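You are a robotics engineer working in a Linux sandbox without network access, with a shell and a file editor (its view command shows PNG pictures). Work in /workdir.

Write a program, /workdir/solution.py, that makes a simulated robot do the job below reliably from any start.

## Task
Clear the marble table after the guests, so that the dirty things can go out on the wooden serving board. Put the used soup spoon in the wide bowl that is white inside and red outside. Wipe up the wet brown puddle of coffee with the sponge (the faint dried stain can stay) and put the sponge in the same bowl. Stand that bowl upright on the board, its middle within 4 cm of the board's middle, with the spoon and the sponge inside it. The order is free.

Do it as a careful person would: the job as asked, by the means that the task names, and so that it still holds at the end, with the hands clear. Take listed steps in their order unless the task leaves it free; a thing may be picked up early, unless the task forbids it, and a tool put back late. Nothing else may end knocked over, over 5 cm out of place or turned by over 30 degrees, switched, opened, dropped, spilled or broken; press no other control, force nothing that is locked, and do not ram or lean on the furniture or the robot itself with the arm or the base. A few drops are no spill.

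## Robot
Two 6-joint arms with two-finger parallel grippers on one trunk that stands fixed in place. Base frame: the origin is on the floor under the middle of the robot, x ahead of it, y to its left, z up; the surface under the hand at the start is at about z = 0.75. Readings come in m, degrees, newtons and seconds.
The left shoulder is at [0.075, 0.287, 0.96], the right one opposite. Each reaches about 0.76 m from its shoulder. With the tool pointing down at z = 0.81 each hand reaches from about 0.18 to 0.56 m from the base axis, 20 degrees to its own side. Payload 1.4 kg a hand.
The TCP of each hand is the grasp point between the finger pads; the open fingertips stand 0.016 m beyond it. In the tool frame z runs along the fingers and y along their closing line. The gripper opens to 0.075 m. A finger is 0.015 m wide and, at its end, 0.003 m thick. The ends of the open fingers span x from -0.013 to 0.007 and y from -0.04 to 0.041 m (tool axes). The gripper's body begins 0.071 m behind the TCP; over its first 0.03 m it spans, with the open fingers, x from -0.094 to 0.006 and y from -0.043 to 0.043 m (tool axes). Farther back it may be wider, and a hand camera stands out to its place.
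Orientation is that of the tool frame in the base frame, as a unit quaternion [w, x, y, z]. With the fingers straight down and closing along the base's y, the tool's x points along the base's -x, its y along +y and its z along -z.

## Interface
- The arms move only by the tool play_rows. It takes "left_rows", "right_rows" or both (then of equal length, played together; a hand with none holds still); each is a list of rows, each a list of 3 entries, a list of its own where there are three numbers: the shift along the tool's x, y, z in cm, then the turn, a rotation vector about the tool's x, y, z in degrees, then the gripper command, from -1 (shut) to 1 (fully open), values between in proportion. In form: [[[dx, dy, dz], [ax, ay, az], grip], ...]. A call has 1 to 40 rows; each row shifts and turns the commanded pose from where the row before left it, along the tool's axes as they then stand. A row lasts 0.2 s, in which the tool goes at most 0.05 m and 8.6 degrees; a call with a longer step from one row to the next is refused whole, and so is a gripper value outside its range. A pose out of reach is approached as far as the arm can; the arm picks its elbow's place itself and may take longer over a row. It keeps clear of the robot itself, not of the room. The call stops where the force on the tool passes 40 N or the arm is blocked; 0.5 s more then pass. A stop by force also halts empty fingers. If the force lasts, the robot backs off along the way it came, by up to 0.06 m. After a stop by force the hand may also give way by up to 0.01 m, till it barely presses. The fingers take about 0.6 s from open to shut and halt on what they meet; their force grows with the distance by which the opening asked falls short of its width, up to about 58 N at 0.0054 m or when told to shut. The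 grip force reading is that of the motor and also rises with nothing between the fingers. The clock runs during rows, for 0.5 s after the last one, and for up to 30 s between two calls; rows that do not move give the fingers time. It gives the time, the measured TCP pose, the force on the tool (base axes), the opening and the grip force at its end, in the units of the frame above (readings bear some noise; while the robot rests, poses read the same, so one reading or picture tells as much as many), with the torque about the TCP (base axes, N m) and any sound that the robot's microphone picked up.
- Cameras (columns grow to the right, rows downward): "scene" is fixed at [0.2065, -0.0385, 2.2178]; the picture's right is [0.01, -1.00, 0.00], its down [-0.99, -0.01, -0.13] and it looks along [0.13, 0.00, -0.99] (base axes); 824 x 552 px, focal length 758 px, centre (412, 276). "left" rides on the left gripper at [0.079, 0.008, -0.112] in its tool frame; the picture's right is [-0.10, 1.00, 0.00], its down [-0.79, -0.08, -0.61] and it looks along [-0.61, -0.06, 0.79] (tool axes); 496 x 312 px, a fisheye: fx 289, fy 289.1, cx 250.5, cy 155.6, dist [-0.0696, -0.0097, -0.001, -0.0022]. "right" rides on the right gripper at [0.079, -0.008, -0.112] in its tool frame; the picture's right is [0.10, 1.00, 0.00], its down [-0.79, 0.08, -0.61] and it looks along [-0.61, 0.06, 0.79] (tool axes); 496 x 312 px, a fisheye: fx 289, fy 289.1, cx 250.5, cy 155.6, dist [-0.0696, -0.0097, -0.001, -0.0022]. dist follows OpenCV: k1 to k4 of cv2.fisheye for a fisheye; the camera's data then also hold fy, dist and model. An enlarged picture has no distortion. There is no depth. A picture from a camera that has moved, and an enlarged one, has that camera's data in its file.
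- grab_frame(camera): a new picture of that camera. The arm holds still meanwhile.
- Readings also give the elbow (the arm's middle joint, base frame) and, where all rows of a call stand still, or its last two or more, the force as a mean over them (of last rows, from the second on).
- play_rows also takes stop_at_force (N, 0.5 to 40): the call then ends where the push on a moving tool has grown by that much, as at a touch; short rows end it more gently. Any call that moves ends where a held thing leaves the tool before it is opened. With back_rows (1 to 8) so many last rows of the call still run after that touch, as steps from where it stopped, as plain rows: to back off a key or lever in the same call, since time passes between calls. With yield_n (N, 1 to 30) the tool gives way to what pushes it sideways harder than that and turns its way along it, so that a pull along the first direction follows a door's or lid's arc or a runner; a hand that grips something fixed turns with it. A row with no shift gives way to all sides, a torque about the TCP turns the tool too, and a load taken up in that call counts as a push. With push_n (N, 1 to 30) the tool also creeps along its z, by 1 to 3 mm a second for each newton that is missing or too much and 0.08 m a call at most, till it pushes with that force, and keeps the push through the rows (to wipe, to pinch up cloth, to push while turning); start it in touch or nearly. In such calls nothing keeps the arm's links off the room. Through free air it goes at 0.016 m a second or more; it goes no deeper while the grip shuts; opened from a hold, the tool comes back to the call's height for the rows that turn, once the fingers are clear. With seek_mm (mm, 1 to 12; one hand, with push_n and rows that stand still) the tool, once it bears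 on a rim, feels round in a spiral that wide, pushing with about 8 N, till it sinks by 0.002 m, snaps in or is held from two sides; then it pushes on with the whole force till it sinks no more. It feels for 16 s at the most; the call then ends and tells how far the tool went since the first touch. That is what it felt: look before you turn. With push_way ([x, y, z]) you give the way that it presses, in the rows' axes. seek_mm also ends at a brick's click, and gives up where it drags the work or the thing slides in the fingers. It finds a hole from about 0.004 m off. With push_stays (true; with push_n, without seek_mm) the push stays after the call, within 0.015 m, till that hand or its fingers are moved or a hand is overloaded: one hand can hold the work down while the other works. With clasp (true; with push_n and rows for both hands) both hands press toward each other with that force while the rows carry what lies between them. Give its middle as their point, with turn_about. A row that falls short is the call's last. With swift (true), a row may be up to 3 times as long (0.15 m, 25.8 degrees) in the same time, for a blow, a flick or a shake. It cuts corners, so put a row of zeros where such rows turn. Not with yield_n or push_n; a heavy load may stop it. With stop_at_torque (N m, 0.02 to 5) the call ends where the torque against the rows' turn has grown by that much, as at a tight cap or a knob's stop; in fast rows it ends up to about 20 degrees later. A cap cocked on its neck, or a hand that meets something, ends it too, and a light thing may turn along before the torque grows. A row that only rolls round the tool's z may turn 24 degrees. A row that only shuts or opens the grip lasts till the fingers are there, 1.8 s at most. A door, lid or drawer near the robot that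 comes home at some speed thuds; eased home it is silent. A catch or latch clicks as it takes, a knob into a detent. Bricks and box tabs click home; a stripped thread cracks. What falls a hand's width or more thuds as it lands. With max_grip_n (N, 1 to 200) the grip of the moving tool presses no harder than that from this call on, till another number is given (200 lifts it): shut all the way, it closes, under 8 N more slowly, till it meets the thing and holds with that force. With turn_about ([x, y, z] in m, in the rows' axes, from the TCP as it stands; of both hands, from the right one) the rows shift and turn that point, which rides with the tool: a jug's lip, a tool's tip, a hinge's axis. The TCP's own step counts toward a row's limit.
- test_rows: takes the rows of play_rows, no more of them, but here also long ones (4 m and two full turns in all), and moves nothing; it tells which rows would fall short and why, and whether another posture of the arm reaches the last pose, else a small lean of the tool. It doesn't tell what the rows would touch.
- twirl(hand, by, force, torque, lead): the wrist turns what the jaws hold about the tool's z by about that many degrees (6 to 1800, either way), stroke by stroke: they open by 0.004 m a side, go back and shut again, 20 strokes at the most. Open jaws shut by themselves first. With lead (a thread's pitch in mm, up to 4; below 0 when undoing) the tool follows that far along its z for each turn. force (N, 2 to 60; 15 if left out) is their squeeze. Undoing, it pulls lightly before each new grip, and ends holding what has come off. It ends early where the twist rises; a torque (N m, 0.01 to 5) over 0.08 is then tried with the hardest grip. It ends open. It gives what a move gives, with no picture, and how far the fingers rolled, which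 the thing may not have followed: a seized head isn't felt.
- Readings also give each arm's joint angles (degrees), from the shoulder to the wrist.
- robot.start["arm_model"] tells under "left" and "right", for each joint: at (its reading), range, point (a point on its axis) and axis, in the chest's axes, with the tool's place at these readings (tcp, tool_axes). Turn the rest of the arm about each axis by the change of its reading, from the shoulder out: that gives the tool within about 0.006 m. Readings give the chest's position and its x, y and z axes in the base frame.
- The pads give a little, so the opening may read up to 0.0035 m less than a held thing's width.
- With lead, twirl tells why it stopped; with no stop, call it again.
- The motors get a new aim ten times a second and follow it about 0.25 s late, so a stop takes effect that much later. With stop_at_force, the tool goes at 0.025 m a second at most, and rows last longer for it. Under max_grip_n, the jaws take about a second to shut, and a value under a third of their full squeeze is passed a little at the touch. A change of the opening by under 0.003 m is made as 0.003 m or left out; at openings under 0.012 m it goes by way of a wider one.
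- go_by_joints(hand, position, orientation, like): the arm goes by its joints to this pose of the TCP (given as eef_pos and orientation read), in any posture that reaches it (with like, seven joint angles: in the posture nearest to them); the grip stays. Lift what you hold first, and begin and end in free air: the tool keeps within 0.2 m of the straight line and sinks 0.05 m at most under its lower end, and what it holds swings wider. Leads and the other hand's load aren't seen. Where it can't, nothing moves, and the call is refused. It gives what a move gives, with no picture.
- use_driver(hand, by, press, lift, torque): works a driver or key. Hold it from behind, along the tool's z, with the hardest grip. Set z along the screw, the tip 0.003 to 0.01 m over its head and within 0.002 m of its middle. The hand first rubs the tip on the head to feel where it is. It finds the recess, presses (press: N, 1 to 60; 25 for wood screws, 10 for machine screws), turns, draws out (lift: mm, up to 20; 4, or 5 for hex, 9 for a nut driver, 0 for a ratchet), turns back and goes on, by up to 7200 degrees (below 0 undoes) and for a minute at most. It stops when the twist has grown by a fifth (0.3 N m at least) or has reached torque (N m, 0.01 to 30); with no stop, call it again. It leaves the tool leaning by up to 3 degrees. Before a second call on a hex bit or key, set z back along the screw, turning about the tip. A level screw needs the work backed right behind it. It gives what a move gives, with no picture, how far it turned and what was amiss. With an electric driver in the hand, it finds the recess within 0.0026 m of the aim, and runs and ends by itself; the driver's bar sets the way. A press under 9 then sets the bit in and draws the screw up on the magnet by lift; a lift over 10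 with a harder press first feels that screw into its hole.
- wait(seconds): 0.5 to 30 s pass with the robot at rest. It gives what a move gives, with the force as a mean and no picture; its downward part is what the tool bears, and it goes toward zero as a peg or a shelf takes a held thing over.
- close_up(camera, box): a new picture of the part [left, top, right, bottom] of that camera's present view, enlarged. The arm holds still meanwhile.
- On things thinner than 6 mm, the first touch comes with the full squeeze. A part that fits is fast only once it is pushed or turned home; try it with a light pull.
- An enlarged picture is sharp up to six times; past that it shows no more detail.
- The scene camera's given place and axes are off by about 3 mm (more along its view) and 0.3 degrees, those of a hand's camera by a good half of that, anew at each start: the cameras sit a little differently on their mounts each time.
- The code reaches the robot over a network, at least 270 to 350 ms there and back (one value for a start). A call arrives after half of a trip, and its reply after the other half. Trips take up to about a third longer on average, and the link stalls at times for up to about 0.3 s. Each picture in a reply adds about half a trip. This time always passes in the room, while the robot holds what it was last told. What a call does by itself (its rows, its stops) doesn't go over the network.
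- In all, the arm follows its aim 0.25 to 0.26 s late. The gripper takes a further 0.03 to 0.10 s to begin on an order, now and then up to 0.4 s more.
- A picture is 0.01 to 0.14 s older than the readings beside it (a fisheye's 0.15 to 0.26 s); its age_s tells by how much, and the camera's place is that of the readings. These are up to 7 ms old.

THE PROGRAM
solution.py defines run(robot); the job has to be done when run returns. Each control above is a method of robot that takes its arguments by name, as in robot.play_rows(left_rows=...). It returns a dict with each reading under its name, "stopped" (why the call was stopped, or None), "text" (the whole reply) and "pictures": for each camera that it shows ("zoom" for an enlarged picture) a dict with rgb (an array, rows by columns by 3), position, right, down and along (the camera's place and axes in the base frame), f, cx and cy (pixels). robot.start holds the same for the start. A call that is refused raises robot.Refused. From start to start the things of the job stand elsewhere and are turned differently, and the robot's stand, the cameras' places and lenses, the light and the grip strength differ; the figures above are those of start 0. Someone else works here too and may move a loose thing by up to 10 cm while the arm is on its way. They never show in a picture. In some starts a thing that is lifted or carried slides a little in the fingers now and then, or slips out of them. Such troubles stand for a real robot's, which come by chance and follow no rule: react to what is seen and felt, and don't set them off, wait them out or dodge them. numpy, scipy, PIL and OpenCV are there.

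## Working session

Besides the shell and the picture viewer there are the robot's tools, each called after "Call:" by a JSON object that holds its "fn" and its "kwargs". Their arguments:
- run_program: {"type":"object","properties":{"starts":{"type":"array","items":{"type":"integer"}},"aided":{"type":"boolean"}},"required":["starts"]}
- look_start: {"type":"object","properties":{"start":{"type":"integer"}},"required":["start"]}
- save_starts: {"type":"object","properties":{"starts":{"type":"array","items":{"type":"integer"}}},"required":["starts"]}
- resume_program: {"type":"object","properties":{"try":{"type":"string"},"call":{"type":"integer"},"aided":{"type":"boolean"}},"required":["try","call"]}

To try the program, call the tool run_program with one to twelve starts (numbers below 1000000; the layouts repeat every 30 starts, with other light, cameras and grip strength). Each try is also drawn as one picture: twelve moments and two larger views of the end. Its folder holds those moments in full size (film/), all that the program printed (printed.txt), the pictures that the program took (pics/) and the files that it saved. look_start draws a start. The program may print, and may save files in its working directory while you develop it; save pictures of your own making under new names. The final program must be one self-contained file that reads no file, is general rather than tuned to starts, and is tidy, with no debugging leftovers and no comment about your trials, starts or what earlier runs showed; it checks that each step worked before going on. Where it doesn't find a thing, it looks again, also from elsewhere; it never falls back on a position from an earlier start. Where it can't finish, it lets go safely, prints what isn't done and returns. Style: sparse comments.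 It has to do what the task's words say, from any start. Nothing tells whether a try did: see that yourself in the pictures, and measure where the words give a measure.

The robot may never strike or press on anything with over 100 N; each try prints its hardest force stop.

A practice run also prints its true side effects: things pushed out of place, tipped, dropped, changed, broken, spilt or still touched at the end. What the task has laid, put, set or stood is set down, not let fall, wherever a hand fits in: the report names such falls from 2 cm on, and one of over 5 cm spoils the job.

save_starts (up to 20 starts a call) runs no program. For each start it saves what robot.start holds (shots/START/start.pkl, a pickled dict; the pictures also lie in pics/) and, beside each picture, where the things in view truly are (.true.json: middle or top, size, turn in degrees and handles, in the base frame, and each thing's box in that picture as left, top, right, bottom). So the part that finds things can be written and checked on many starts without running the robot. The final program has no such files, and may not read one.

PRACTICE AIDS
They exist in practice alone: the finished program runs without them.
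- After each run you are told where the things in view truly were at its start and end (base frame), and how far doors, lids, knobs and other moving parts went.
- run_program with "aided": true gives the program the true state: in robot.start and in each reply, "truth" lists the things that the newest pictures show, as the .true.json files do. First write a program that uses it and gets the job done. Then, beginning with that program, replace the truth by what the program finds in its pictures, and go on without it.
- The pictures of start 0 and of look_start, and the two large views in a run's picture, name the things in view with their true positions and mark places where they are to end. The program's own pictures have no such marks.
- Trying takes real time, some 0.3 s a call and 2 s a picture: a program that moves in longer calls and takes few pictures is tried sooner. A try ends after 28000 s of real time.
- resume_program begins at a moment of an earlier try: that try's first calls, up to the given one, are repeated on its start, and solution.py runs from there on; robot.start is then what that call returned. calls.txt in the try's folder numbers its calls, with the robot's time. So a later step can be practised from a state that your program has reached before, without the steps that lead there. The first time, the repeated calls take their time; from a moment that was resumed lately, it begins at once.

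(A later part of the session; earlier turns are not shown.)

```bash
cd /workdir && cat src/d_plan.py
```

```text
# ---------------------------------------------------------------- planning
# A plan starts with its ease: 1 leaves room to spare, 0 or less cannot be done.

EASY, POSSIBLE = 0.4, 0.05
BOWL_JAWS = (0.046, 0.036)


def grasps_from_above(tip, pitches):
    """Tool poses in a thing's frame that close across its length, the fingertips at a point; with their costs."""
    return [(Pose(tip, rz(flip) @ ry(-pitch) @ DOWN).back(0.016), 0.22 * abs(pitch))
            for flip, pitch in product((0, np.pi), np.radians(pitches))]


# The spoon's handle arches highest near the neck, so it lies deepest between the fingers there.
GRASPS = {'spoon': grasps_from_above((0.005, 0, 0.001), range(-20, 31, 10)),
          'sponge': grasps_from_above((0, 0, 0.009), range(-15, 31, 15))}
JAWS = {'spoon': 0.05, 'sponge': OPEN}


def uses_of(things, name, planner=lambda *_: (1.0, None), *given):
    """The hands and grasps with which a planner finds a way, once the thing is held."""
    plans = [(planner(things, hand, grasp, *given)[:2], cost, hand, grasp)
             for hand, (grasp, cost) in product(SIDE, GRASPS[name])]
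    return [(ease - cost, cost, hand, grasp, plan) for (ease, plan), cost, hand, grasp in plans if ease > POSSIBLE]


def plan_pick(things, name, pose, uses):
    """Hand, grasp and plan of the use for which a thing is best taken from a pose."""
    obstacles, balls = Obstacles(things, [name]), hand_balls(JAWS[name])
    return best_of((min(ease, *(obstacles.ease(hand, pose @ grasp + h * UP, balls) - cost for h in (0, 0.05))),
                    hand, grasp, plan) for ease, cost, hand, grasp, plan in uses)


def pinch(azimuth, sign, depth):
    out, wall = heading(azimuth), np.radians(35)
    z, x = -out * np.sin(wall) - UP * np.cos(wall), sign * np.cross(UP, out)
    return Pose((RIM_HEIGHT + 0.004) * UP + 0.09 * out + depth * z + 0.008 * x, np.column_stack([x, np.cross(z, x), z]))


def plan_bowl(things, inside, place):
    """Hand, grasp in the bowl's frame, and the bowl's pose at its new place."""
    bowl, balls = things['bowl'], hand_balls(BOWL_JAWS['sponge' in inside])
    before, after = Obstacles(things, ['bowl']), Obstacles(things, ['bowl', *inside])
    plans = []
    for hand, azimuth, sign, depth in product(SIDE, around(24), (1, -1), (0.036, 0.028)):
        grasp = pinch(azimuth, sign, depth)
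        ease = min(before.ease(hand, (bowl @ grasp).back(d), balls) for d in (0.01, 0.045, 0.08))
        for turn in np.radians(np.arange(-60, 61, 15)) if ease > 0 else ():
            there = standing(*place, bowl.yaw + turn)
            ways = [there @ grasp + 0.008 * UP, there @ grasp + 0.05 * UP, bowl @ grasp + 0.06 * UP]
            twist = abs(posture(hand, ways[0])[0][5] - posture(hand, ways[2])[0][5])
            slant = sum(abs(posture(hand, pose)[0][4]) for pose in ways[1:])
            reach = apart(foot(hand), bowl.p) + apart(foot(hand), place)
            strain = 0.1 * (slant + twist) + 0.2 * (reach - 1) + 30 * (0.036 - depth)
            plans.append((min(ease, *(after.ease(hand, pose, balls) for pose in ways)) - strain, hand, grasp, there))
    return best_of(plans)


def spoon_in_bowl(bowl, azimuth, slope=39, roll=0.0):
    """The spoon with its head on the bowl's floor and its handle toward the rim."""
    R = rz(azimuth + np.pi) @ ry(np.radians(slope)) @ rx(roll)
    return Pose(bowl.p + 0.023 * UP - R @ (0.066, 0, 0.008), R)


def plan_spoon_in_bowl(things, hand, grasp):
    obstacles, balls = Obstacles({'bowl': things['bowl']}), hand_balls(0.028)
    plans = []
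    for azimuth, slope, roll in product(around(24), (43, 50), (0, -0.35, 0.35)):
        there = spoon_in_bowl(things['bowl'], azimuth, slope, roll)
        ease = min(obstacles.ease(hand, there @ grasp + h * UP, balls) for h in (0, 0.08))
        plans.append((ease - 0.3 * abs(roll), there))
    return best_of(plans)


def plan_sponge_in_bowl(things, hand, grasp):
    """The sponge's pose deep in the bowl, beside the spoon's handle."""
    bowl, spoon = things['bowl'], things.get('spoon')
    obstacles, balls = Obstacles(things, ['sponge']), hand_balls(0.07)
    handle = heading(spoon.yaw + np.pi) if spoon and apart(spoon.p, bowl.p) < 0.08 else np.zeros(3)
    outward = heading(np.arctan2(*(bowl.p - foot(hand))[1::-1]))
    plans = []
    for yaw, tilt in product(around(24), (0, 0.2, 0.4)):
        R = Rotation.from_rotvec(tilt * np.cross(outward, UP)).as_matrix() @ rz(yaw)
        there = Pose(bowl.p + 0.045 * UP - 0.01 * handle, R)
        ease = min(obstacles.ease(hand, there @ grasp + h * UP, balls) for h in (0.01, 0.07))
        plans.append((ease - 0.4 * tilt - 0.3 * abs(handle @ heading(yaw)), there))
    return best_of(plans)


INTO_BOWL = {'spoon': plan_spoon_in_bowl, 'sponge': plan_sponge_in_bowl}


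def plan_wipe(things, hand, grasp, coffee):
    """The sponge's poses at the corners of a zigzag that covers the coffee."""
    obstacles, balls = Obstacles(things, ['sponge']), holding('sponge', grasp, 0.04)
    plans = []
    for yaw in around(24):
        local = coffee @ rz(yaw)
        low, high = local.min(0), local.max(0)
        middle, spread = (low[0] + high[0]) / 2, max((high[0] - low[0]) / 2 - 0.015, 0.008)
        lanes = np.linspace(middle - spread, middle + spread, int(2 * spread / 0.03) + 2)
        ends = [low[1] - 0.035, high[1] + 0.035]
        corners = [standing(*(rz(yaw) @ (a, b, TABLE)), yaw)
                   for k, a in enumerate(lanes) for b in ends[::-1 if k % 2 else 1]]
        twist = np.abs(posture(hand, corners[0] @ grasp)[0][4:]).sum()
        plans.append((min(obstacles.ease(hand, c @ grasp, balls) for c in corners) - 0.1 * twist, corners))
    return best_of(plans)


def plan_drag(things, size, is_free):
    """Hand, the pose of its shut fingers on the sponge's far edge, and the shift that brings it within reach."""
    sponge, uses = things['sponge'], uses_of(things, 'sponge')
    hand = min(SIDE, key=lambda hand: apart(foot(hand), sponge.p))
    obstacles, balls = Obstacles(things, ['sponge']), hand_balls(0.0)
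    azimuth = np.arctan2(*(sponge.p - foot(hand))[1::-1])
    shifts = [-d * heading(azimuth + a) for d, a in product(np.arange(0.04, 0.27, 0.02), np.linspace(-0.9, 0.9, 7))]
    shifts = [(plan_pick(things, 'sponge', sponge + shift, uses)[0] - 1.5 * np.linalg.norm(shift), shift)
              for shift in shifts if is_free(sponge.p + shift, 'sponge')
              and all(obstacles.tree.query(sponge.p + shift * t)[0] > 0.06 for t in (0.4, 0.7, 1))]
    gain, shift = best_of(shifts)[:2]
    plans = []
    for roll, tilt, beyond in product(np.radians([-90, -60, 60, 90]), np.radians([20, 30, 40, 50, 60]),
                                      (0.008, -0.008, -0.02)) if gain > 0 else ():
        away = -shift / np.linalg.norm(shift)
        edge = (size[:2] / (np.abs(away @ sponge.R)[:2] + 1e-6)).min()
        tip = sponge.p + (edge + beyond) * away + size[2] * UP
        press = Pose(tip, rz(azimuth) @ ry(-tilt) @ rz(roll) @ DOWN).back(0.016)
        ease = min(obstacles.ease(hand, press + move, balls) for move in (0, 0.05 * UP, shift / 2, shift))
        plans.append((min(ease, 0.6) - 0.2 * tilt + 10 * beyond, hand, sponge.inverse() @ press, shift))
    return best_of(plans)
```

```bash
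cd /workdir && cat src/e_job.py
```

```text
# ---------------------------------------------------------------- looking

SURE = {'bowl': 0.55, 'board': 0.5, 'sponge': 0.55, 'spoon': 0.5}
ROOM = {'bowl': 0.11, 'sponge': 0.07, 'spoon': 0.1}
MIDDLE, SPAN = np.array([0.55, 0.0, TABLE]), 0.45
LOOKOUTS = ((0.27, 0.15, 1.015), (0.4, 0.25, 0.97))
CENTRED = 0.03


class Scene:
    """What the cameras tell about the table."""

    def __init__(self, robot):
        self.robot = robot
        self.arms = {hand: Arm(robot, hand) for hand in SIDE}
        self.things, self.forms, self.inside = {}, {}, set()
        self.overview, self.table = None, None
        self.spill, self.coffee = None, None

    def picture(self, camera):
        cam = self.robot.grab_frame(camera=camera)['pictures'][camera]
        return Picture(cam, [arm.balls() for arm in self.arms.values()])

    def enlarged(self, point, half):
        corners = self.overview.project(point + np.array([[x, y, 0] for x, y in product((-half, half), repeat=2)]))
        box = np.clip([corners.min(0), corners.max(0)], 0, self.table.shape[::-1]).astype(int).ravel().tolist()
        cam = self.robot.close_up(camera='scene', box=box)['pictures']['zoom']
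        return Picture(cam, [arm.balls() for arm in self.arms.values()])

    def park(self):
        for arm in self.arms.values():
            arm.park(self.things)

    def survey(self):
        """Looks at everything anew, and from the hands too if something is missing."""
        self.park()
        self.overview = self.picture('scene')
        self.table = self.overview.table()
        self.things, self.inside = {}, set()
        self.look(self.overview)
        for (x, y, z), hand in product(LOOKOUTS, SIDE):
            if len(self.things) < 4 or self.spill is None:
                arm = self.arms[hand]
                arm.opening = OPEN
                arm.travel(Pose((x, y * SIDE[hand], z), DOWN), self.things)
                picture = self.picture(hand)
                self.park()
                self.look(picture)
        if self.spill is not None:
            close = self.enlarged(self.spill, 0.1)
            patches = [patch for area, patch in close.coffee(self.spill, 0.12, ~close.covered(self.things, 12))
                       if area > 8e-6]
            self.coffee = np.vstack(patches) if patches else None

    def look(self, picture):
        """Adds those of the missing things that the picture shows."""
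        things, table = self.things, picture.table()
        bowl, sure = (None, 0) if 'bowl' in things else picture.bowl(MIDDLE + 0.009 * UP, SPAN)
        if sure > SURE['bowl']:
            things['bowl'] = bowl
        self.find(picture, 'board', table & ~picture.covered(things, 3))
        if sure > SURE['bowl']:
            self.look_into_bowl()
        for name in ('sponge', 'spoon'):
            if self.find(picture, name, table & ~picture.covered(things, 3, 'board')):
                things[name].p[2] = self.support(things[name].p)
        if self.spill is None:
            area, patch = best_of(picture.coffee(MIDDLE, SPAN, table & ~picture.covered(things, 3)))[:2]
            if area > 3e-4:
                self.spill = patch.mean(0)

    def find(self, picture, name, where, centre=MIDDLE, half=SPAN):
        """Looks for a missing thing in each form that it may take."""
        if name in self.things:
            return False
        evidence, found = picture.evidence(name, where), []
        for form in (form for form in SHAPES if form.startswith(name)):
            pose, sure = picture.search(form, evidence, centre, half)
            if sure > SURE[name]:
                found.append((picture.votes(form, pose, evidence).sum(), form, pose))
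        if found:
            _, self.forms[name], self.things[name] = best_of(found)
        return bool(found)

    def look_into_bowl(self):
        bowl = self.things['bowl']
        close = self.enlarged(bowl.p + 0.07 * UP, 0.11)
        self.things['bowl'] = bowl = close.bowl(np.r_[bowl.p[:2], self.support(bowl.p)], 0.02)[0]
        azimuth, contrast = close.handle(bowl)
        if contrast > 0.08:
            self.things['spoon'] = spoon_in_bowl(bowl, azimuth)
            self.inside.add('spoon')
        if self.find(close, 'sponge', close.covered({'bowl': bowl}, 0), bowl.p + 0.045 * UP, 0.05):
            self.inside.add('sponge')

    def sight(self, arm, name, expected, half, part=(0, 0, 0.045)):
        """Where the hand's own camera sees a thing, which may differ by centimetres from the scene camera."""
        picture = self.picture(arm.hand)
        if name == 'bowl':
            pose, sure = picture.bowl(self.things['bowl'].p, 0.046, arm.pose.p)
            seen = expected + (pose.carry(expected.R @ part) - expected.carry(np.array(part)))
            return seen if sure > (0.25 if arm.held else 0.38) and apart(seen.p, expected.p) < half else None
        yaws = expected.yaw + np.radians(np.arange(-24, 25, 6))
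        evidence = cv2.GaussianBlur(picture.evidence(name), (0, 0), 3 if name == 'sponge' else 0.1)
        pose, sure = picture.search(self.forms[name], evidence, expected.p, half, yaws)
        return pose if sure > (0.45 if name == 'sponge' else 0.1) else None

    def board_is_gone(self):
        picture = self.picture('scene')
        votes = picture.votes('board', self.things['board'], picture.evidence('board'))
        return np.mean(votes < 0) > max(0.04, 0.35 * np.mean(votes > 0))

    def bowl_is_gone(self):
        known = self.things['bowl']
        pose, sure = self.picture('scene').bowl(known.p, 0.12)
        if sure < 0.45 or apart(pose.p, known.p) < 0.015:
            return False
        for name in ('bowl', *self.inside):
            self.things[name] += pose.p - known.p
        return True

    def support(self, point):
        if 'board' not in self.things:
            return TABLE
        x, y, _ = self.things['board'].inverse().carry(point)
        return BOARD_TOP if abs(x / 0.16) ** 2.8 + abs(y / 0.077) ** 2.8 < 1 else TABLE

    def is_free(self, point, name):
        """Whether the thing has room to stand on the bare table there."""
        others = Obstacles(self.things, [name, *self.inside]).tree.data
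        return (np.linalg.norm(others[:, :2] - point[:2], axis=1).min() > ROOM[name]
                and (self.spill is None or apart(point, self.spill) > 1.6 * ROOM[name])
                and self.overview.from_above(self.table, np.array(point), 0.075, 0.015)[0].min() > 0.5)

    def sponge_size(self):
        """Half its length, half its width and its height, as it lies."""
        return SHAPES[self.forms['sponge']][0].max(0)

    def lies_out(self, name):
        return name in self.things and name not in self.inside

    def is_centred(self):
        things = self.things
        return 'bowl' in things and 'board' in things and apart(things['bowl'].p, things['board'].p) < CENTRED

    def undone(self):
        done = {'put the spoon in the bowl': 'spoon' in self.inside,
                'wipe up the puddle': self.spill is not None and self.coffee is None,
                'put the sponge in the bowl': 'sponge' in self.inside,
                'stand the bowl on the middle of the board': self.is_centred()}
        return [step for step in done if not done[step]]


# ---------------------------------------------------------------- the job

BOWL_WEIGHT = 5.0


class Job(Scene):
    def __init__(self, robot):
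        super().__init__(robot)
        self.doubted = set()

    def approach(self, arm, name, grasp, opening, way, far, near, slack):
        """Comes up to a thing, aiming anew by the hand's camera until the jaws are in line; gives the tool's goal."""
        pose = self.things[name]
        arm.opening = opening
        arm.travel(pose @ grasp + (far + 0.03) * way, self.things)
        if name == 'bowl' and self.bowl_is_gone():
            raise Setback('the bowl is not where it was')
        for distance in (far, near, near, near, near):
            arm.line(pose @ grasp + distance * way)
            arm.take_up_lag()
            seen = self.sight(arm, name, pose, 0.055 if distance == far else 0.02, grasp.p)
            if seen is None or (apart(seen.p, pose.p) > 0.035 and name not in self.doubted):
                self.doubted.add(name)
                raise Setback(f'the {name} is not where it was')
            pose = seen if posture(arm.hand, seen @ grasp)[1] > 0.004 else Pose(seen.p, pose.R)
            aim = pose @ grasp + distance * way
            if distance == near and abs((aim.p - arm.pose.p) @ aim.R[:, 1]) < slack:
                break
        return pose @ grasp

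    def close_on(self, arm, name, grasp, force, widths):
        """Gives the hand's offset from where the scene camera would have put it."""
        arm.jaws(0.0, max_grip_n=force)
        if not widths[0] < arm.width < widths[1]:
            raise Setback(f'the fingers missed the {name}')
        arm.held, arm.grasp, arm.source = name, grasp, arm.goal
        return arm.goal.p - (self.things[name] @ grasp).p

    def let_go(self, arm, opening, there):
        self.things[arm.held] = there
        arm.held = None
        arm.jaws(opening, max_grip_n=200)

    def set_down(self, arm, there, offset, opening, above=0.012, slack=0.0):
        """Lowers the held thing till it bears, takes some pressure off it again and lets go."""
        name, goal = arm.held, there @ arm.grasp + offset
        arm.line(goal + (above + 0.012) * UP, 0.012)
        arm.take_up_lag()
        arm.ease_off(arm.touch_down(goal, above, 0.026), slack)
        self.let_go(arm, opening, there)
        arm.line(arm.goal + 0.03 * UP, 0.004)
        arm.line(arm.goal + 0.06 * UP)
        if name == 'sponge':
            arm.jaws(0.0, max_grip_n=8)
            if arm.width > 0.006:
                arm.held = name
                raise Setback('the sponge clings to the fingers')

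    def ease_of_filling(self, bowl):
        things = {name: pose for name, pose in self.things.items() if name not in self.inside} | {'bowl': bowl}
        eases = [0.0 if self.coffee is not None and apart(bowl.p, self.spill) < 0.17 else 1.0]
        for name in filter(self.lies_out, INTO_BOWL):
            if apart(things[name].p, bowl.p) < ROOM[name] + 0.1:
                eases.append(plan_pick(things, name, things[name], uses_of(things, name))[0])
            if min(eases) > POSSIBLE:
                eases.append(best_of(uses_of(things, name, INTO_BOWL[name]))[0])
        return min(eases)

    def place_for_bowl(self):
        """The board's middle, unless the bowl has yet to be filled and cannot be there."""
        bowl = self.things['bowl']
        spots = [standing(x, y, TABLE) for x, y in product(np.arange(0.33, 0.6, 0.05), np.arange(-0.3, 0.31, 0.05))]
        spots = [spot for spot in spots if self.is_free(spot.p, 'bowl')]
        board = self.things.get('board', bowl)
        places = [bowl] + sorted(spots, key=lambda spot: apart(spot.p, bowl.p) + apart(spot.p, board.p))
        if 'board' in self.things and not self.is_centred():
            places.insert(0, standing(*board.p[:2], BOARD_TOP))
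        return next((place for place in places if self.ease_of_filling(place) > (0.15 if place is bowl else 0.35)),
                    places[0])

    def place_bowl(self):
        if 'bowl' not in self.things:
            return False
        bowl, place = self.things['bowl'], self.place_for_bowl()
        if place is bowl:
            return False
        ease, hand, grasp, there = plan_bowl(self.things, self.inside, place.p)
        if ease < -0.2:
            return False
        arm, opening = self.arms[hand], BOWL_JAWS['sponge' in self.inside]
        arm.line(self.approach(arm, 'bowl', grasp, opening, -(bowl @ grasp).R[:, 2], 0.085, 0.06, 0.006), 0.012)
        offset = self.close_on(arm, 'bowl', grasp, 200, (0.003, 0.02))
        arm.bear(BOWL_WEIGHT)
        width = arm.width

        def carry_to(place):
            goal = standing(*place.p[:2], BOARD_TOP + 0.034, place.yaw) + offset
            start = arm.goal @ grasp.inverse()
            start.p[2] = goal.p[2]
            for pose in start.steps_to(goal, 0.05):
                # The wall thickens toward the rim, so a growing width tells how far the bowl has slid down.
                stop = pose @ grasp + np.clip(20 * (arm.width - width), 0, 0.04) * UP
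                # Coming down onto each stop lets the joints' friction bear part of the load.
                arm.follow(arm.goal.steps_to(stop + 0.004 * UP, 0.0125) + [stop])

        carry_to(bowl)
        arm.take_up_lag()
        carry_to(there)
        if there.p[2] > TABLE and self.board_is_gone():
            there = bowl
            carry_to(there)
        arm.trim = np.zeros(6)
        arm.line(there @ grasp + offset + 0.005 * UP, 0.006)
        arm.follow([there @ grasp + offset] * 6, 0.0)
        for name in self.inside:
            self.things[name] = there @ bowl.inverse() @ self.things[name]
        self.let_go(arm, opening, there)
        arm.line(arm.goal.back(0.1))
        return True

    def take(self, name, hand, grasp, clearance=0.003):
        """Picks up the spoon, or the sponge with the fingertips clear of its underside; gives the arm and its offset."""
        arm = self.arms[hand]
        if name == 'spoon':
            goal = self.approach(arm, name, grasp, JAWS[name], UP, 0.05, 0.028, 0.006)
            arm.ease_off(arm.touch_down(goal, 0.002, 0.02), -0.002)
            offset = self.close_on(arm, name, grasp, 25, (0.0015, 0.016))
        else:
            top = self.sponge_size()[2]
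            goal = self.approach(arm, name, grasp, JAWS[name], UP, top + 0.04, top + 0.005, 0.0015)
            touch = arm.touch_down(goal + -0.009 * UP, 0.002, 0.02)
            if touch.p[2] > goal.p[2] + 0.013:
                raise Setback('a finger came down on the sponge')
            arm.ease_off(touch, clearance)
            offset = self.close_on(arm, name, grasp, 12, (0.006, 0.062))
        width = arm.width
        arm.line(arm.goal + 0.035 * UP, 0.01)
        if arm.width < 0.8 * width - 0.001:
            raise Setback(f'the {name} is slipping')
        return arm, offset

    def lay_aside(self, arm, offset, uses):
        """Lays the held thing on a free spot from which it is easily taken for one of the uses."""
        name, uses = arm.held, sorted(uses, key=lambda use: -use[0])[:12]
        obstacles, balls = Obstacles(self.things, [name]), holding(name, arm.grasp, JAWS[name])
        plans = [(-0.1, self.things[name])]
        for point in product(np.arange(0.3, 0.52, 0.04), np.arange(-0.2, 0.34, 0.04), [TABLE]):
            for yaw in around(8) if self.is_free(point, name) else ():
                there = standing(*point, yaw)
                ease = obstacles.ease(arm.hand, there @ arm.grasp, balls)
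                if ease > EASY:
                    ease = 0.2 * ease + plan_pick(self.things, name, there, uses)[0]
                    plans.append((ease - 0.3 * apart(point, arm.goal.p), there))
        there = best_of(plans)[1]
        arm.travel(there @ arm.grasp + offset + 0.04 * UP, self.things, 0.025)
        self.set_down(arm, there, offset, JAWS[name])

    def draw_sponge_near(self):
        ease, hand, press, shift = plan_drag(self.things, self.sponge_size(), self.is_free)
        if ease < POSSIBLE:
            return False
        arm = self.arms[hand]
        goal = self.approach(arm, 'sponge', press, 0.0, UP, 0.045, 0.025, 0.006)
        arm.line(goal, 0.008)
        arm.bear(-3.0)
        arm.line(goal + shift, 0.01)
        arm.bear(0.0)
        arm.line(arm.goal + 0.05 * UP)
        self.things['sponge'] += shift
        return True

    def use(self, name, uses, action, **how):
        """Takes a thing and acts with it or, if it lies badly for that, only moves it; gives False if neither works."""
        things = self.things
        plain, direct = (plan_pick(things, name, things[name], each) for each in (uses_of(things, name), uses))
        if uses and name == 'sponge' and plain[0] < EASY and self.draw_sponge_near():
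            return True
        best = min(plain[0], best_of(uses)[0])
        if best < POSSIBLE:
            return False
        if direct[0] < min(0.35, best / 2):
            self.lay_aside(*self.take(name, *plain[1:3]), uses)
        else:
            action(*self.take(name, *direct[1:3], **how), direct[3])
        return True

    def lower_into_bowl(self, arm, _, there):
        bowl = self.things['bowl']
        arm.travel(there @ arm.grasp + 0.1 * UP, self.things, 0.025)
        arm.line(there @ arm.grasp + 0.08 * UP)
        arm.take_up_lag()
        if self.bowl_is_gone():
            raise Setback('the bowl is not where it was')
        seen = self.sight(arm, 'bowl', bowl, 0.04) or bowl
        arm.line(there @ arm.grasp + (seen.p - bowl.p) + 0.055 * UP, 0.012)
        arm.take_up_lag()
        seen = self.sight(arm, 'bowl', seen, 0.025) or seen
        opening, slack = (OPEN, 0.009) if arm.held == 'sponge' else (0.028, 0.0)
        self.set_down(arm, there, seen.p - bowl.p, opening, 0.036, slack)

    def rub(self, arm, offset, corners):
        corners = [corner @ arm.grasp + offset for corner in corners]
        arm.travel(corners[0] + 0.04 * UP, self.things, 0.025)
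        arm.line(corners[0] + 0.02 * UP)
        arm.take_up_lag()
        rise = arm.touch_down(corners[0], 0.006, 0.02).p - corners[0].p
        arm.follow([corners[0] + rise] * 4, -5.0)
        for corner in corners[1:]:
            arm.line(corner + rise, 0.012)
        arm.bear(0.0)
        arm.line(arm.goal + 0.035 * UP, 0.01)
        self.lay_aside(arm, offset, self.ways_into_bowl('sponge') or uses_of(self.things, 'sponge'))

    def ways_into_bowl(self, name):
        return uses_of(self.things, name, INTO_BOWL[name]) if 'bowl' in self.things else []

    def put_spoon(self):
        return self.lies_out('spoon') and self.use('spoon', self.ways_into_bowl('spoon'), self.lower_into_bowl)

    def wipe(self):
        return (self.coffee is not None and self.lies_out('sponge')
                and self.use('sponge', uses_of(self.things, 'sponge', plan_wipe, self.coffee), self.rub, clearance=0.009))

    def put_sponge(self):
        return self.lies_out('sponge') and self.use('sponge', self.ways_into_bowl('sponge'), self.lower_into_bowl)

    def recover(self, arm):
        """Puts back what the hand still holds, and draws the hand clear."""
        try:
            if arm.held == 'bowl' and arm.width > 0.003:
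                below = arm.goal + (arm.source.p[2] - arm.goal.p[2]) * UP
                arm.line(arm.touch_down(below, max(arm.goal.p[2] - below.p[2], 0), 0.02))
            elif arm.held and arm.width > 0.0015:
                arm.line(arm.goal + 0.02 * UP)
                arm.travel(arm.source + 0.04 * UP, self.things, 0.025)
                self.set_down(arm, arm.source @ arm.grasp.inverse(), np.zeros(3), OPEN)
        except Setback as setback:
            print(setback)
        arm.held = None
        if arm.pose.p[2] < 0.93:
            if arm.width > 0.0015:
                arm.jaws(min(arm.width + 0.03, OPEN), max_grip_n=200)
            arm.follow(arm.goal.steps_to(arm.goal.back(0.06) + 0.02 * UP, 0.015), 0.0)
        arm.check_drift()


def run(robot):
    job = Job(robot)
    tries = dict.fromkeys((job.place_bowl, job.put_spoon, job.wipe, job.put_sponge), 7)
    upset = False
    for _ in range(32):
        step = None
        try:
            for arm in job.arms.values() if upset else ():
                job.recover(arm)
            upset = False
            job.survey()
            for step in tries:
                if tries[step] > 0 and step():
                    break
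            else:
                break
        except (Setback, robot.Refused) as setback:
            print(setback)
            upset = True
        if step:
            tries[step] -= 1
    undone = job.undone()
    print('Not done: ' + '; '.join(undone) if undone else 'All done.')
```

```bash
cd /workdir && cat t32.py && cat common.py && cat build.sh log.sh last.sh ed.py && cat src/z_spy.py
```

```text
from lib import *
from common import load
import sys
def go(xs,slopes):
    global GRASPS
    GRASPS['spoon']=sum((grasps_from_above((x,0,.001),range(-20,31,10),c) for x,c in xs),[])
    def plan(things, hand, grasp):
        obstacles, balls = Obstacles({'bowl': things['bowl']}), hand_balls(0.028)
        plans = []
        for azimuth, slope, roll in product(around(16), slopes, (0, -0.35, 0.35)):
            there = spoon_in_bowl(things['bowl'], azimuth, slope, roll)
            ease = min(obstacles.ease(hand, there @ grasp + h * UP, balls) for h in (0, 0.08))
            plans.append((ease - 0.3 * abs(roll), there))
        return best_of(plans)
    out=[]
    for i in range(20):
        s,T=load(i)
        g=lambda n:[v for k,v in T.items() if n in k and 'centre' in v][0]
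        b=[v for k,v in T.items() if 'board' in k][0]; bp=b.get('top') or b['centre']
        sp=g('spoon')
        th={'bowl':standing(*bp[:2],BOARD_TOP) if i!=12 else standing(*g('bowl')['centre'][:2],TABLE),'board':standing(*bp[:2],TABLE,np.radians(b['yaw'])),'spoon':standing(*sp['centre'][:2],TABLE,np.radians(sp['yaw']))}
        u=uses_of(th,'spoon',plan)
        e,h,gr,there=plan_pick(th,'spoon',th['spoon'],u)
        pl=plan_pick(th,'spoon',th['spoon'],uses_of(th,'spoon'))[0]
        if e<0: out.append(f'{i}: none (plain {pl:.2f} use {best_of(u)[0]:.2f})'); continue
        tip=gr.carry(np.array([0,0,.016]))
        gap=Obstacles({'bowl':th['bowl']}).gap(*arm_balls(h,posture(h,there@gr)[0],hand_balls(.028)))
        out.append(f'{i}: {e:.2f} {h[0]} x{tip[0]*1000:.0f} p{np.degrees(np.arctan2(gr.R[0,2],-gr.R[2,2])):.0f} s{-np.degrees(np.arcsin(there.R[2,0])):.0f} gap{gap*1000:.0f}')
    print(xs,slopes); print('  '+'\n  '.join(' | '.join(f'{o:34s}' for o in out[k:k+4]) for k in range(0,20,4)))
go([(-.02,0),(-.04,.1)],(43,49))
go([(.005,0)],(43,49))
go([(.005,0)],(43,49,55))
go([(.0,0),(-.012,.2)],(43,49,55))
import pickle, json, numpy as np, cv2
def load(i):
    s=pickle.load(open(f'/workdir/shots/{i}/start.pkl','rb'))
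    t={}
    for c in ('left','right','scene'):
        for th in json.load(open(f'/workdir/shots/{i}/pics/000_{c}.true.json'))['things']:
            n=th['name']+('_top' if 'top' in th else '')
            t[n]=th
    return s,t
def project(p,P):
    d=np.asarray(P,float)-p['position']
    x,y,z=d@p['right'],d@p['down'],d@p['along']
    if p.get('model')=='fisheye':
        r=np.hypot(x,y)+1e-9; th=np.arctan2(r,z); k=p['dist']
        td=th*(1+k[0]*th**2+k[1]*th**4+k[2]*th**6+k[3]*th**8)
        return np.stack([p['cx']+p['f']*td*x/r,p['cy']+p['fy']*td*y/r],-1)
    return np.stack([p['cx']+p['f']*x/z,p['cy']+p['f']*y/z],-1)
def ortho(p,z=0.75,x0=0.0,x1=0.95,y0=-0.6,y1=0.6,res=0.002):
    xs=np.arange(x1,x0,-res); ys=np.arange(y1,y0,-res)
    X,Y=np.meshgrid(xs,ys,indexing='ij')
    uv=project(p,np.stack([X,Y,np.full_like(X,z)],-1)).astype(np.float32)
    return cv2.remap(p['rgb'],uv[...,0],uv[...,1],cv2.INTER_LINEAR)
#!/bin/bash
cd /workdir
if [ "$1" = final ]; then cat src/[a-e]_*.py > solution.py; else cat src/[a-e]_*.py src/z_spy.py > solution.py; fi
python3 -c "import solution"
#!/bin/bash
# usage: log.sh start [pattern]  -> condensed log of the newest run
d=$(/workdir/last.sh $1); echo $d
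if [ -n "$2" ]; then grep -v '^\.\.\.' $d/printed.txt | grep -E "$2" | cut -c1-230; else grep -v '^\.\.\.' $d/printed.txt | cut -c1-200; fi
#!/bin/bash
# usage: last.sh start -> folder of the newest run on that start
ls -d /workdir/runs/*_start$1 | tail -1
def sub(name, old, new):
    import glob
    path = glob.glob(f'/workdir/src/{name}_*.py')[0]
    s = open(path).read(); assert s.count(old) == 1, (path, old, s.count(old)); open(path, 'w').write(s.replace(old, new))
def between(name, start, end, new):
    import glob
    path = glob.glob(f'/workdir/src/{name}_*.py')[0]
    s = open(path).read(); i = s.index(start); j = s.index(end, i) if end else len(s); open(path, 'w').write(s[:i] + new + s[j:])


# ---- development only
import sys, pickle, inspect, time as _time
_run = run
class Spy:
    def __init__(self, robot):
        self._r = robot; self.start = robot.start; self.Refused = robot.Refused; self.n = 0; self.truth = {}; self.frames = []; self.t = 0; self.shown = {}; self.last = robot.start
    def __getattr__(self, name):
        f = getattr(self._r, name)
        def call(**kw):
            r = f(**kw); self.n += 1; self.t = r.get('time', self.t)
            if 'time' in r: self.last = r
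            if r.get('pictures'):
                self.truth = {t['name'].split()[-1] + ('_top' if 'top' in t else ''): t for t in r.get('truth', [])}
                who = [s.function for s in inspect.stack()[2:5]]
                self.frames.append(dict(n=self.n, who=who, cam=list(r['pictures'].values())[0], truth=self.truth, last={k: v for k, v in self.last.items() if k not in ('pictures', 'arm_model')},
                                        things={k: (v.p, v.R) for k, v in JOB.things.items()} if JOB else {}))
                now = {k: f'{k}{_f(v["centre"], 1000)}' + (f't{v["tilt"]}y{v["yaw"]:.0f}' if 'tilt' in v else f'top{v.get("top_z")}') for k, v in self.truth.items() if 'centre' in v}
                new = [v for k, v in now.items() if self.shown.get(k) != v]; self.shown.update(now)
                print(f'#{self.n} pic {list(r["pictures"])[0]} {who[0]}', *new)
            extra = {k: v for k, v in r.items() if 'sound' in k or 'heard' in k or 'short' in k}
            if extra: print('   !', extra)
            return r
        return call
JOB = None
def _wrap(cls, name, after):
    f = getattr(cls, name)
    def g(self, *a, **k):
        try:
            out = f(self, *a, **k)
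        except Setback as e:
            after(self, a, k, e); raise
        after(self, a, k, out); return out
    setattr(cls, name, g)
def _f(v, k=1, d=0): return '[' + ' '.join(f'{x * k:.{d}f}' for x in v) + ']'
def _moved(A, a, k, out):
    s = A.robot; who = [(x.function, x.lineno) for x in inspect.stack()[2:6] if x.function != 'g']
    e = Rotation.from_matrix(A.pose.R @ A.goal.R.T).as_rotvec(degrees=True)
    dq = np.degrees(posture(A.hand, A.pose)[0] - posture(A.hand, A.sent)[0])
    print(f'#{s.n} {s.t:.0f}s {A.hand[0]} {who[0][0]}<{who[1][0]} p{_f(A.pose.p, 1000)} err{_f(A.pose.p - A.goal.p, 1000)} rot{_f(e, 1, 1)} F{_f(s.last[A.hand + "_ft_force"])} w{A.width * 1000:.1f} g{s.last[A.hand + "_grip_force"]:.0f}', out or '')
_wrap(Arm, 'follow', _moved)
def _seen(J, a, k, out):
    print('== survey', {n: (_f(p.p, 1000), round(np.degrees(p.yaw))) for n, p in J.things.items()}, 'in', J.inside or '', 'coffee', None if J.coffee is None else len(J.coffee), J.forms.get('sponge'), '\n  ', *SURES, out or ''); SURES.clear()
SURES = []
_wrap(Scene, 'survey', _seen)
def _found(P, a, k, out):
    who = inspect.stack()[2].function
    if who in ('sight', 'bowl_is_gone'):
        print(f'   found {_f(out[0].p, 1000)} yaw {np.degrees(out[0].yaw):.0f} shift {_f(out[0].p[:2] - np.array(a[2 if isinstance(a[0], str) else 0])[:2], 1000)} sure {out[1]:.2f}')
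    else:
        SURES.append(f"{a[0].replace('sponge on ', '') if isinstance(a[0], str) else 'bowl'}:{out[1]:.2f}")
_wrap(Picture, 'search', _found)
_wrap(Picture, 'bowl', _found)
_wrap(Picture, 'handle', lambda P, a, k, out: SURES.append(f'handle:{out[1]:.2f}'))
_wrap(Scene, 'board_is_gone', lambda P, a, k, out: print('   board gone', out))
_init = Job.__init__
def _new(self, robot):
    global JOB
    _init(self, robot); JOB = self
Job.__init__ = _new
for _n in ('plan_bowl', 'plan_pick', 'plan_drag'):
    def _mk(f, n):
        def g(*a):
            t = _time.process_time(); out = f(*a)
            if n != 'plan_pick' or 'use' in (sys._getframe(1).f_code.co_name, sys._getframe(2).f_code.co_name) and sys._getframe(1).f_code.co_name in ('use', '<genexpr>'):
                print(f'-- {n} {a[1] if n == "plan_pick" else ""} ease {out[0]:.2f} {out[1]} {_time.process_time() - t:.1f}s', f'uses {len(a[3])} best {best_of(a[3])[0]:.2f}' if n == 'plan_pick' else '')
            return out
        return g
    globals()[_n] = _mk(globals()[_n], _n)
def run(robot):
    s = Spy(robot)
    try:
        _run(s)
    finally:
        print('\n' + '.' * 2500)
        pickle.dump(s.frames, open('frames.pkl', 'wb'))
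```

```bash
cd /workdir && cat src/b_vision.py && cat lib.py && ls runs | tail -30
```

```text
# ---------------------------------------------------------------- vision

def tints(rgb):
    f = np.log(rgb.astype(np.float32) + 4)
    return np.stack([f[..., 0] - f[..., 1], f[..., 2] - f[..., 1], f[..., 1]], -1)


def disc(radius):
    return cv2.getStructuringElement(cv2.MORPH_ELLIPSE, (2 * int(radius) + 1,) * 2)


def draw(canvas, parts):
    for part in parts:
        cv2.fillConvexPoly(canvas, cv2.convexHull(np.round(part * 16).astype(np.int32)), 1, shift=4)
    return canvas


class Picture:
    """A camera picture, with its colours taken relative to the marble's."""

    def __init__(self, cam, arms=()):
        self.cam = cam
        self.rgb = cv2.GaussianBlur(cam['rgb'], (0, 0), 0.6)
        tint = tints(self.rgb)
        olive = (tint[..., 1] < -0.15) & (np.abs(tint[..., 0]) < 0.22) & (tint[..., 2] > np.log(45))
        marble = np.median(tint[olive], 0) if olive.mean() > 0.03 else (0.0, -0.29, 4.8)
        self.red, self.blue, self.light = np.moveaxis(tint - marble, -1, 0)
        self.marble = (np.abs(self.red) < 0.24) & (np.abs(self.blue + 0.05) < 0.18) & (self.light > -0.9)
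        self.seen = np.ones(olive.shape, np.uint8)
        for centres, radii in arms:
            ahead = (centres - cam['position']) @ cam['along'] > 0.04
            sizes = radii * cam['f'] / np.linalg.norm(centres - cam['position'], axis=1)
            for at, size in zip(self.project(centres[ahead]), sizes[ahead]):
                cv2.circle(self.seen, (int(at[0]), int(at[1])), int(1.1 * size + 6), 0, -1)

    def project(self, points):
        cam = self.cam
        d = points - cam['position']
        x, y, z = d @ cam['right'], d @ cam['down'], d @ cam['along']
        if cam.get('model') != 'fisheye':
            return np.stack([cam['cx'] + cam['f'] * x / z, cam['cy'] + cam['f'] * y / z], -1)
        r = np.hypot(x, y) + 1e-9
        t = np.minimum(np.arctan2(r, z), 1.3)
        t = t * np.polyval([*cam['dist'][::-1], 1], t * t)
        return np.stack([cam['cx'] + cam['f'] * t * x / r, cam['cy'] + cam['fy'] * t * y / r], -1)

    def from_above(self, image, centre, half, cell, tilt=np.eye(3)):
        """An image laid onto a level (or tilted) plane: its cells' values and places."""
        t = np.arange(-half, half + cell / 2, cell)
        places = centre + t[None, :, None] * tilt[:, 0] + t[:, None, None] * tilt[:, 1]
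        at = self.project(places).astype(np.float32)
        return cv2.remap(image.astype(np.float32), at[..., 0], at[..., 1], cv2.INTER_LINEAR), places

    def covered(self, things, margin, but=None):
        parts = [self.project(things[name].carry(part)) for name in things if name != but for part in SHAPES[name]]
        return cv2.dilate(draw(np.zeros_like(self.seen), parts), disc(margin)) > 0

    def table(self):
        count, labels, stats, _ = cv2.connectedComponentsWithStats(
            cv2.morphologyEx(self.marble.astype(np.uint8), cv2.MORPH_OPEN, disc(3)))
        areas = stats[:, cv2.CC_STAT_AREA] * (np.arange(count) > 0)
        wide = np.isin(labels, np.flatnonzero(areas > 0.1 * areas.max()))
        return draw(np.zeros_like(self.seen), [np.argwhere(wide)[:, ::-1]] if wide.any() else []) > 0

    def evidence(self, name, where=True):
        """For each pixel: 1 looks like the thing, -1 cannot be it, 0 does not tell."""
        red, blue, light = self.red, self.blue, self.light
        if name == 'board':
            like, unlike = (red > 0.27) & (blue < 0.25) & (light < -0.5) | (light < -0.9), self.marble
        elif name == 'sponge':
            foam = (blue > 0.42) & (blue < 0.85) & (red < -0.2) & (light > -1.5)
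            like, unlike = foam | (red < -0.36) & (light > -1.7), red > -0.25
        else:
            scale = self.cam['f'] / (self.cam['position'][2] - TABLE)
            odd = tints(self.rgb) - tints(cv2.medianBlur(self.rgb, 2 * min(int(0.04 * scale), 50) + 1))
            like = ((odd[..., 1] > 0.11) | (np.abs(odd[..., 2]) > 0.3)) & (red > -0.3) & (blue > 0.08)
            unlike = ~like
        return (like.astype(np.float32) - (unlike & ~like)) * (self.seen & where)

    def votes(self, name, pose, evidence):
        parts = [self.project(pose.carry(part)) for part in SHAPES[name]]
        low = np.maximum(np.vstack(parts).min(0).astype(int), 0)
        high = np.maximum(np.vstack(parts).max(0).astype(int) + 2, low)
        window = evidence[low[1]:high[1], low[0]:high[0]]
        if not window.size:
            return np.zeros(1)
        return window[draw(np.zeros(window.shape, np.uint8), [part - low for part in parts]) > 0]

    def fit(self, name, guess, evidence, step=0.008):
        """Slides and turns the thing's outline onto the evidence; gives its pose and how well it agrees."""
        moves = np.array(list(product((0, -1, 1), (0, -1, 1), (0, -12, 12))))
        pose = guess
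        while step > 0.0004:
            near = [Pose(pose.p + (x, y, 0), rz(turn) @ pose.R) for x, y, turn in step * moves]
            k = np.argmax([self.votes(name, each, evidence).sum() for each in near])
            pose, step = near[k], step if k else step / 2
        votes = self.votes(name, pose, evidence)
        return pose, votes.sum() / max(np.abs(votes).sum(), 0.25 * len(votes), 1)

    def search(self, name, evidence, centre, half, yaws=None):
        """Finds a thing whose middle lies in a square of the table."""
        cell, n = {'spoon': (0.003, 36), 'board': (0.006, 33)}.get(name, (0.004, 20))
        plan, places = self.from_above(evidence, centre + SHAPES[name][0][:, 2].mean() * UP, half + n * cell, cell)
        found = []
        for yaw in yaws if yaws is not None else around(60) if name == 'spoon' else around(24) / 2:
            parts = [(part @ rz(yaw).T)[:, :2] / cell + n for part in SHAPES[name]]
            shape = draw(np.zeros((2 * n + 1,) * 2, np.float32), parts)
            fringe = cv2.dilate(shape, disc(5)) - cv2.dilate(shape, disc(2))
            score = (cv2.matchTemplate(plan, shape / shape.sum(), cv2.TM_CCORR)
                     - cv2.matchTemplate(np.maximum(plan, 0), fringe / fringe.sum(), cv2.TM_CCORR))
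            found.append((score.max(), *places[n:-n, n:-n].reshape(-1, 3)[score.argmax(), :2], yaw))
        _, x, y, yaw = max(found)
        return self.fit(name, standing(x, y, centre[2], yaw), evidence, 0.004)

    def bowl(self, guess, half, pivot=None):
        """Finds the bowl's rim, a round edge with white or sponge inside; gives the bowl's pose and how well it shows.

        With a pivot, the camera may be off in height and tilted about that point."""
        pale = np.clip((self.blue - 0.17) / 0.07, 0, 1) * (self.red < 0.2) * (self.blue < 0.85)
        inner = np.where(self.evidence('sponge') > 0, 1, pale) * np.where(self.light > -0.35, 1, 0.6)
        inner = np.where(inner > 0, inner, -1 - np.clip(6 * (self.red - 0.2), 0, 2)) * self.seen
        colours = np.dstack([2 * self.red, 2 * self.blue, self.light, self.seen, inner])
        cell, rim = 0.002, guess + RIM_HEIGHT * UP
        pivot, doubt = (rim, 0) if pivot is None else (pivot, 30)
        y, x = np.mgrid[-55:56, -55:56] * cell
        off, angle = np.hypot(x, y) - (RIM_RADIUS - 0.0015), np.arctan2(y, x)
        step = -np.sign(off) * np.clip(1 - np.abs(off) / 0.012, 0, 1)
        step = np.where(step > 0, step / step[step > 0].sum(), -step / step[step < 0].sum()) / 2
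        line = np.clip(1 - np.abs(off - 0.001) / 0.004, 0, 1)
        ring = np.dstack([step, *(0.8 * line / line.sum() * f(2 * angle) for f in (np.cos, np.sin))]).astype(np.float32)

        def match(error):
            tilt = rx(0.1 * error[0]) @ ry(0.1 * error[1])
            centre = pivot + tilt @ (rim - pivot) + 0.018 * error[2] * UP
            plan, places = self.from_above(colours, centre, half + 0.11, cell, tilt)
            gy, gx = np.gradient(plan[..., :3], axis=(0, 1))
            weight = (cv2.erode(plan[..., 3], disc(2)) > 0.99) / ((gx ** 2 + gy ** 2).sum(-1) + 0.03 ** 2)
            layers = np.dstack([plan[..., 4], weight * (gx ** 2 - gy ** 2).sum(-1), weight * (2 * gx * gy).sum(-1)])
            places = places[55:-55, 55:-55].reshape(-1, 3)
            score = cv2.matchTemplate(layers, ring, cv2.TM_CCORR).ravel() - doubt * ((places - centre) ** 2).sum(1)
            return score.max() - 0.015 * error @ error, error, Pose(places[score.argmax()] - RIM_HEIGHT * tilt[:, 2], tilt)

        found = [match(np.array(error)) for error in product(np.linspace(-1, 1, 5) if doubt else [0], repeat=3)]
        moves = np.vstack([list(product((-1, 1), repeat=3)), np.eye(3), -np.eye(3)])
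        for span in (0.3, 0.15, 0.08) if doubt else ():
            found = sorted(found, key=lambda each: -each[0])[:6]
            found += [match(error + span * move) for _, error, _ in found for move in moves]
        sure, _, pose = best_of(found)
        return pose, sure

    def handle(self, bowl):
        """The direction in which a narrow thing crosses the bowl's white wall, and its contrast."""
        rings = [loop(bowl_radius(h), bowl_radius(h), h, n=180) for h in np.linspace(0.045, 0.074, 10)]
        at = self.project(bowl.p + np.array(rings)).astype(np.float32)
        sponge = cv2.dilate((self.evidence('sponge') > 0).astype(np.uint8), disc(8))
        light, hidden = (cv2.remap(image, at[..., 0], at[..., 1], cv2.INTER_LINEAR) for image in (self.light, sponge))
        odd = np.abs(light - median_filter(light, (1, 21), mode='wrap')) * (hidden == 0)
        contrast = np.percentile(uniform_filter1d(odd, 5, mode='wrap'), 65, axis=0)
        return around(180)[contrast.argmax()], contrast.max()

    def coffee(self, centre, half, where):
        """The patches of coffee in a square of the table, largest first: their areas and points."""
        cell = half / 150
        plan, places = self.from_above((self.red > 0.22) & (self.blue < -0.2) & where, centre, half, cell)
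        count, labels = cv2.connectedComponents((plan > 0.5).astype(np.uint8))
        patches = sorted((places[labels == k] for k in range(1, count)), key=len, reverse=True)
        return [(len(patch) * cell ** 2, patch) for patch in patches]
import pickle, json, glob, time, sys
exec(''.join(open(f'/workdir/src/{f}.py').read() for f in ('a_geometry','b_vision','c_arm','d_plan')))
def F(v,k=1000,d=0): return '['+' '.join(f'{x*k:.{d}f}' for x in v)+']'
def tool_of(last,hand):
    w,x,y,z=last[hand+'_orientation']; return Pose(last[hand+'_eef_pos'],Rotation.from_quat([x,y,z,w]).as_matrix())
def balls_of(last):
    return [arm_balls(h,posture(h,tool_of(last,h))[0],hand_balls(last[h+'_width'])) for h in SIDE]
def overlay(P,name,pose,im=None,col=(0,255,255)):
    if im is None:
        im=P.cam['rgb'][...,::-1].copy()
        cv2.drawContours(im,cv2.findContours(P.seen,cv2.RETR_LIST,cv2.CHAIN_APPROX_NONE)[0],-1,(255,128,0),1)
    for part in SHAPES[name]:
        cv2.polylines(im,[cv2.convexHull(P.project(pose.carry(part)).round().astype(np.int32))],True,col,1)
    return im
def sheet(ims,cols,H=250,out='/workdir/view/z.png'):
    ims=[cv2.resize(im,(int(im.shape[1]*H/im.shape[0]),H),interpolation=cv2.INTER_AREA) for im in ims]
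    rows=[np.hstack(ims[i:i+cols]) for i in range(0,len(ims),cols)]; W=max(r.shape[1] for r in rows)
    cv2.imwrite(out,np.vstack([np.pad(r,((0,0),(0,W-r.shape[1]),(0,0))) for r in rows]))
def label(im,t): cv2.putText(im,str(t),(3,16),0,0.6,(0,255,255),2); return im
def true_pose(T,name):
    v=T[name]
    if name=='sponge':
        k=np.array(v['corners'])[:,:2]; d=max((k[1]-k[0],k[2]-k[1]),key=np.linalg.norm); y=np.arctan2(d[1],d[0]); z=v['centre'][2]-.016
    else: y=np.radians(v['yaw']); z=v['centre'][2]-v['size'][2]/2
    return standing(*v['centre'][:2],z,y)
def cam_of(png):
    c=json.load(open(png[:-4]+'.json')); c={k:(np.array(v) if isinstance(v,list) else v) for k,v in c.items()}
    c['rgb']=cv2.imread(png)[...,::-1].copy(); return c
022_start64
022_start65
022_start66
022_start68
022_start72
023_start102
024_start102
025_start102
026_start102
027_start102
028_start102
029_start102
030_start102
031_start102
032_start102
033_start102
033_start104
033_start65
033_start67
033_start69
033_start73
033_start75
033_start78
033_start90
033_start92
033_start96
033_start98
034_start104
035_start104
036_start104
```

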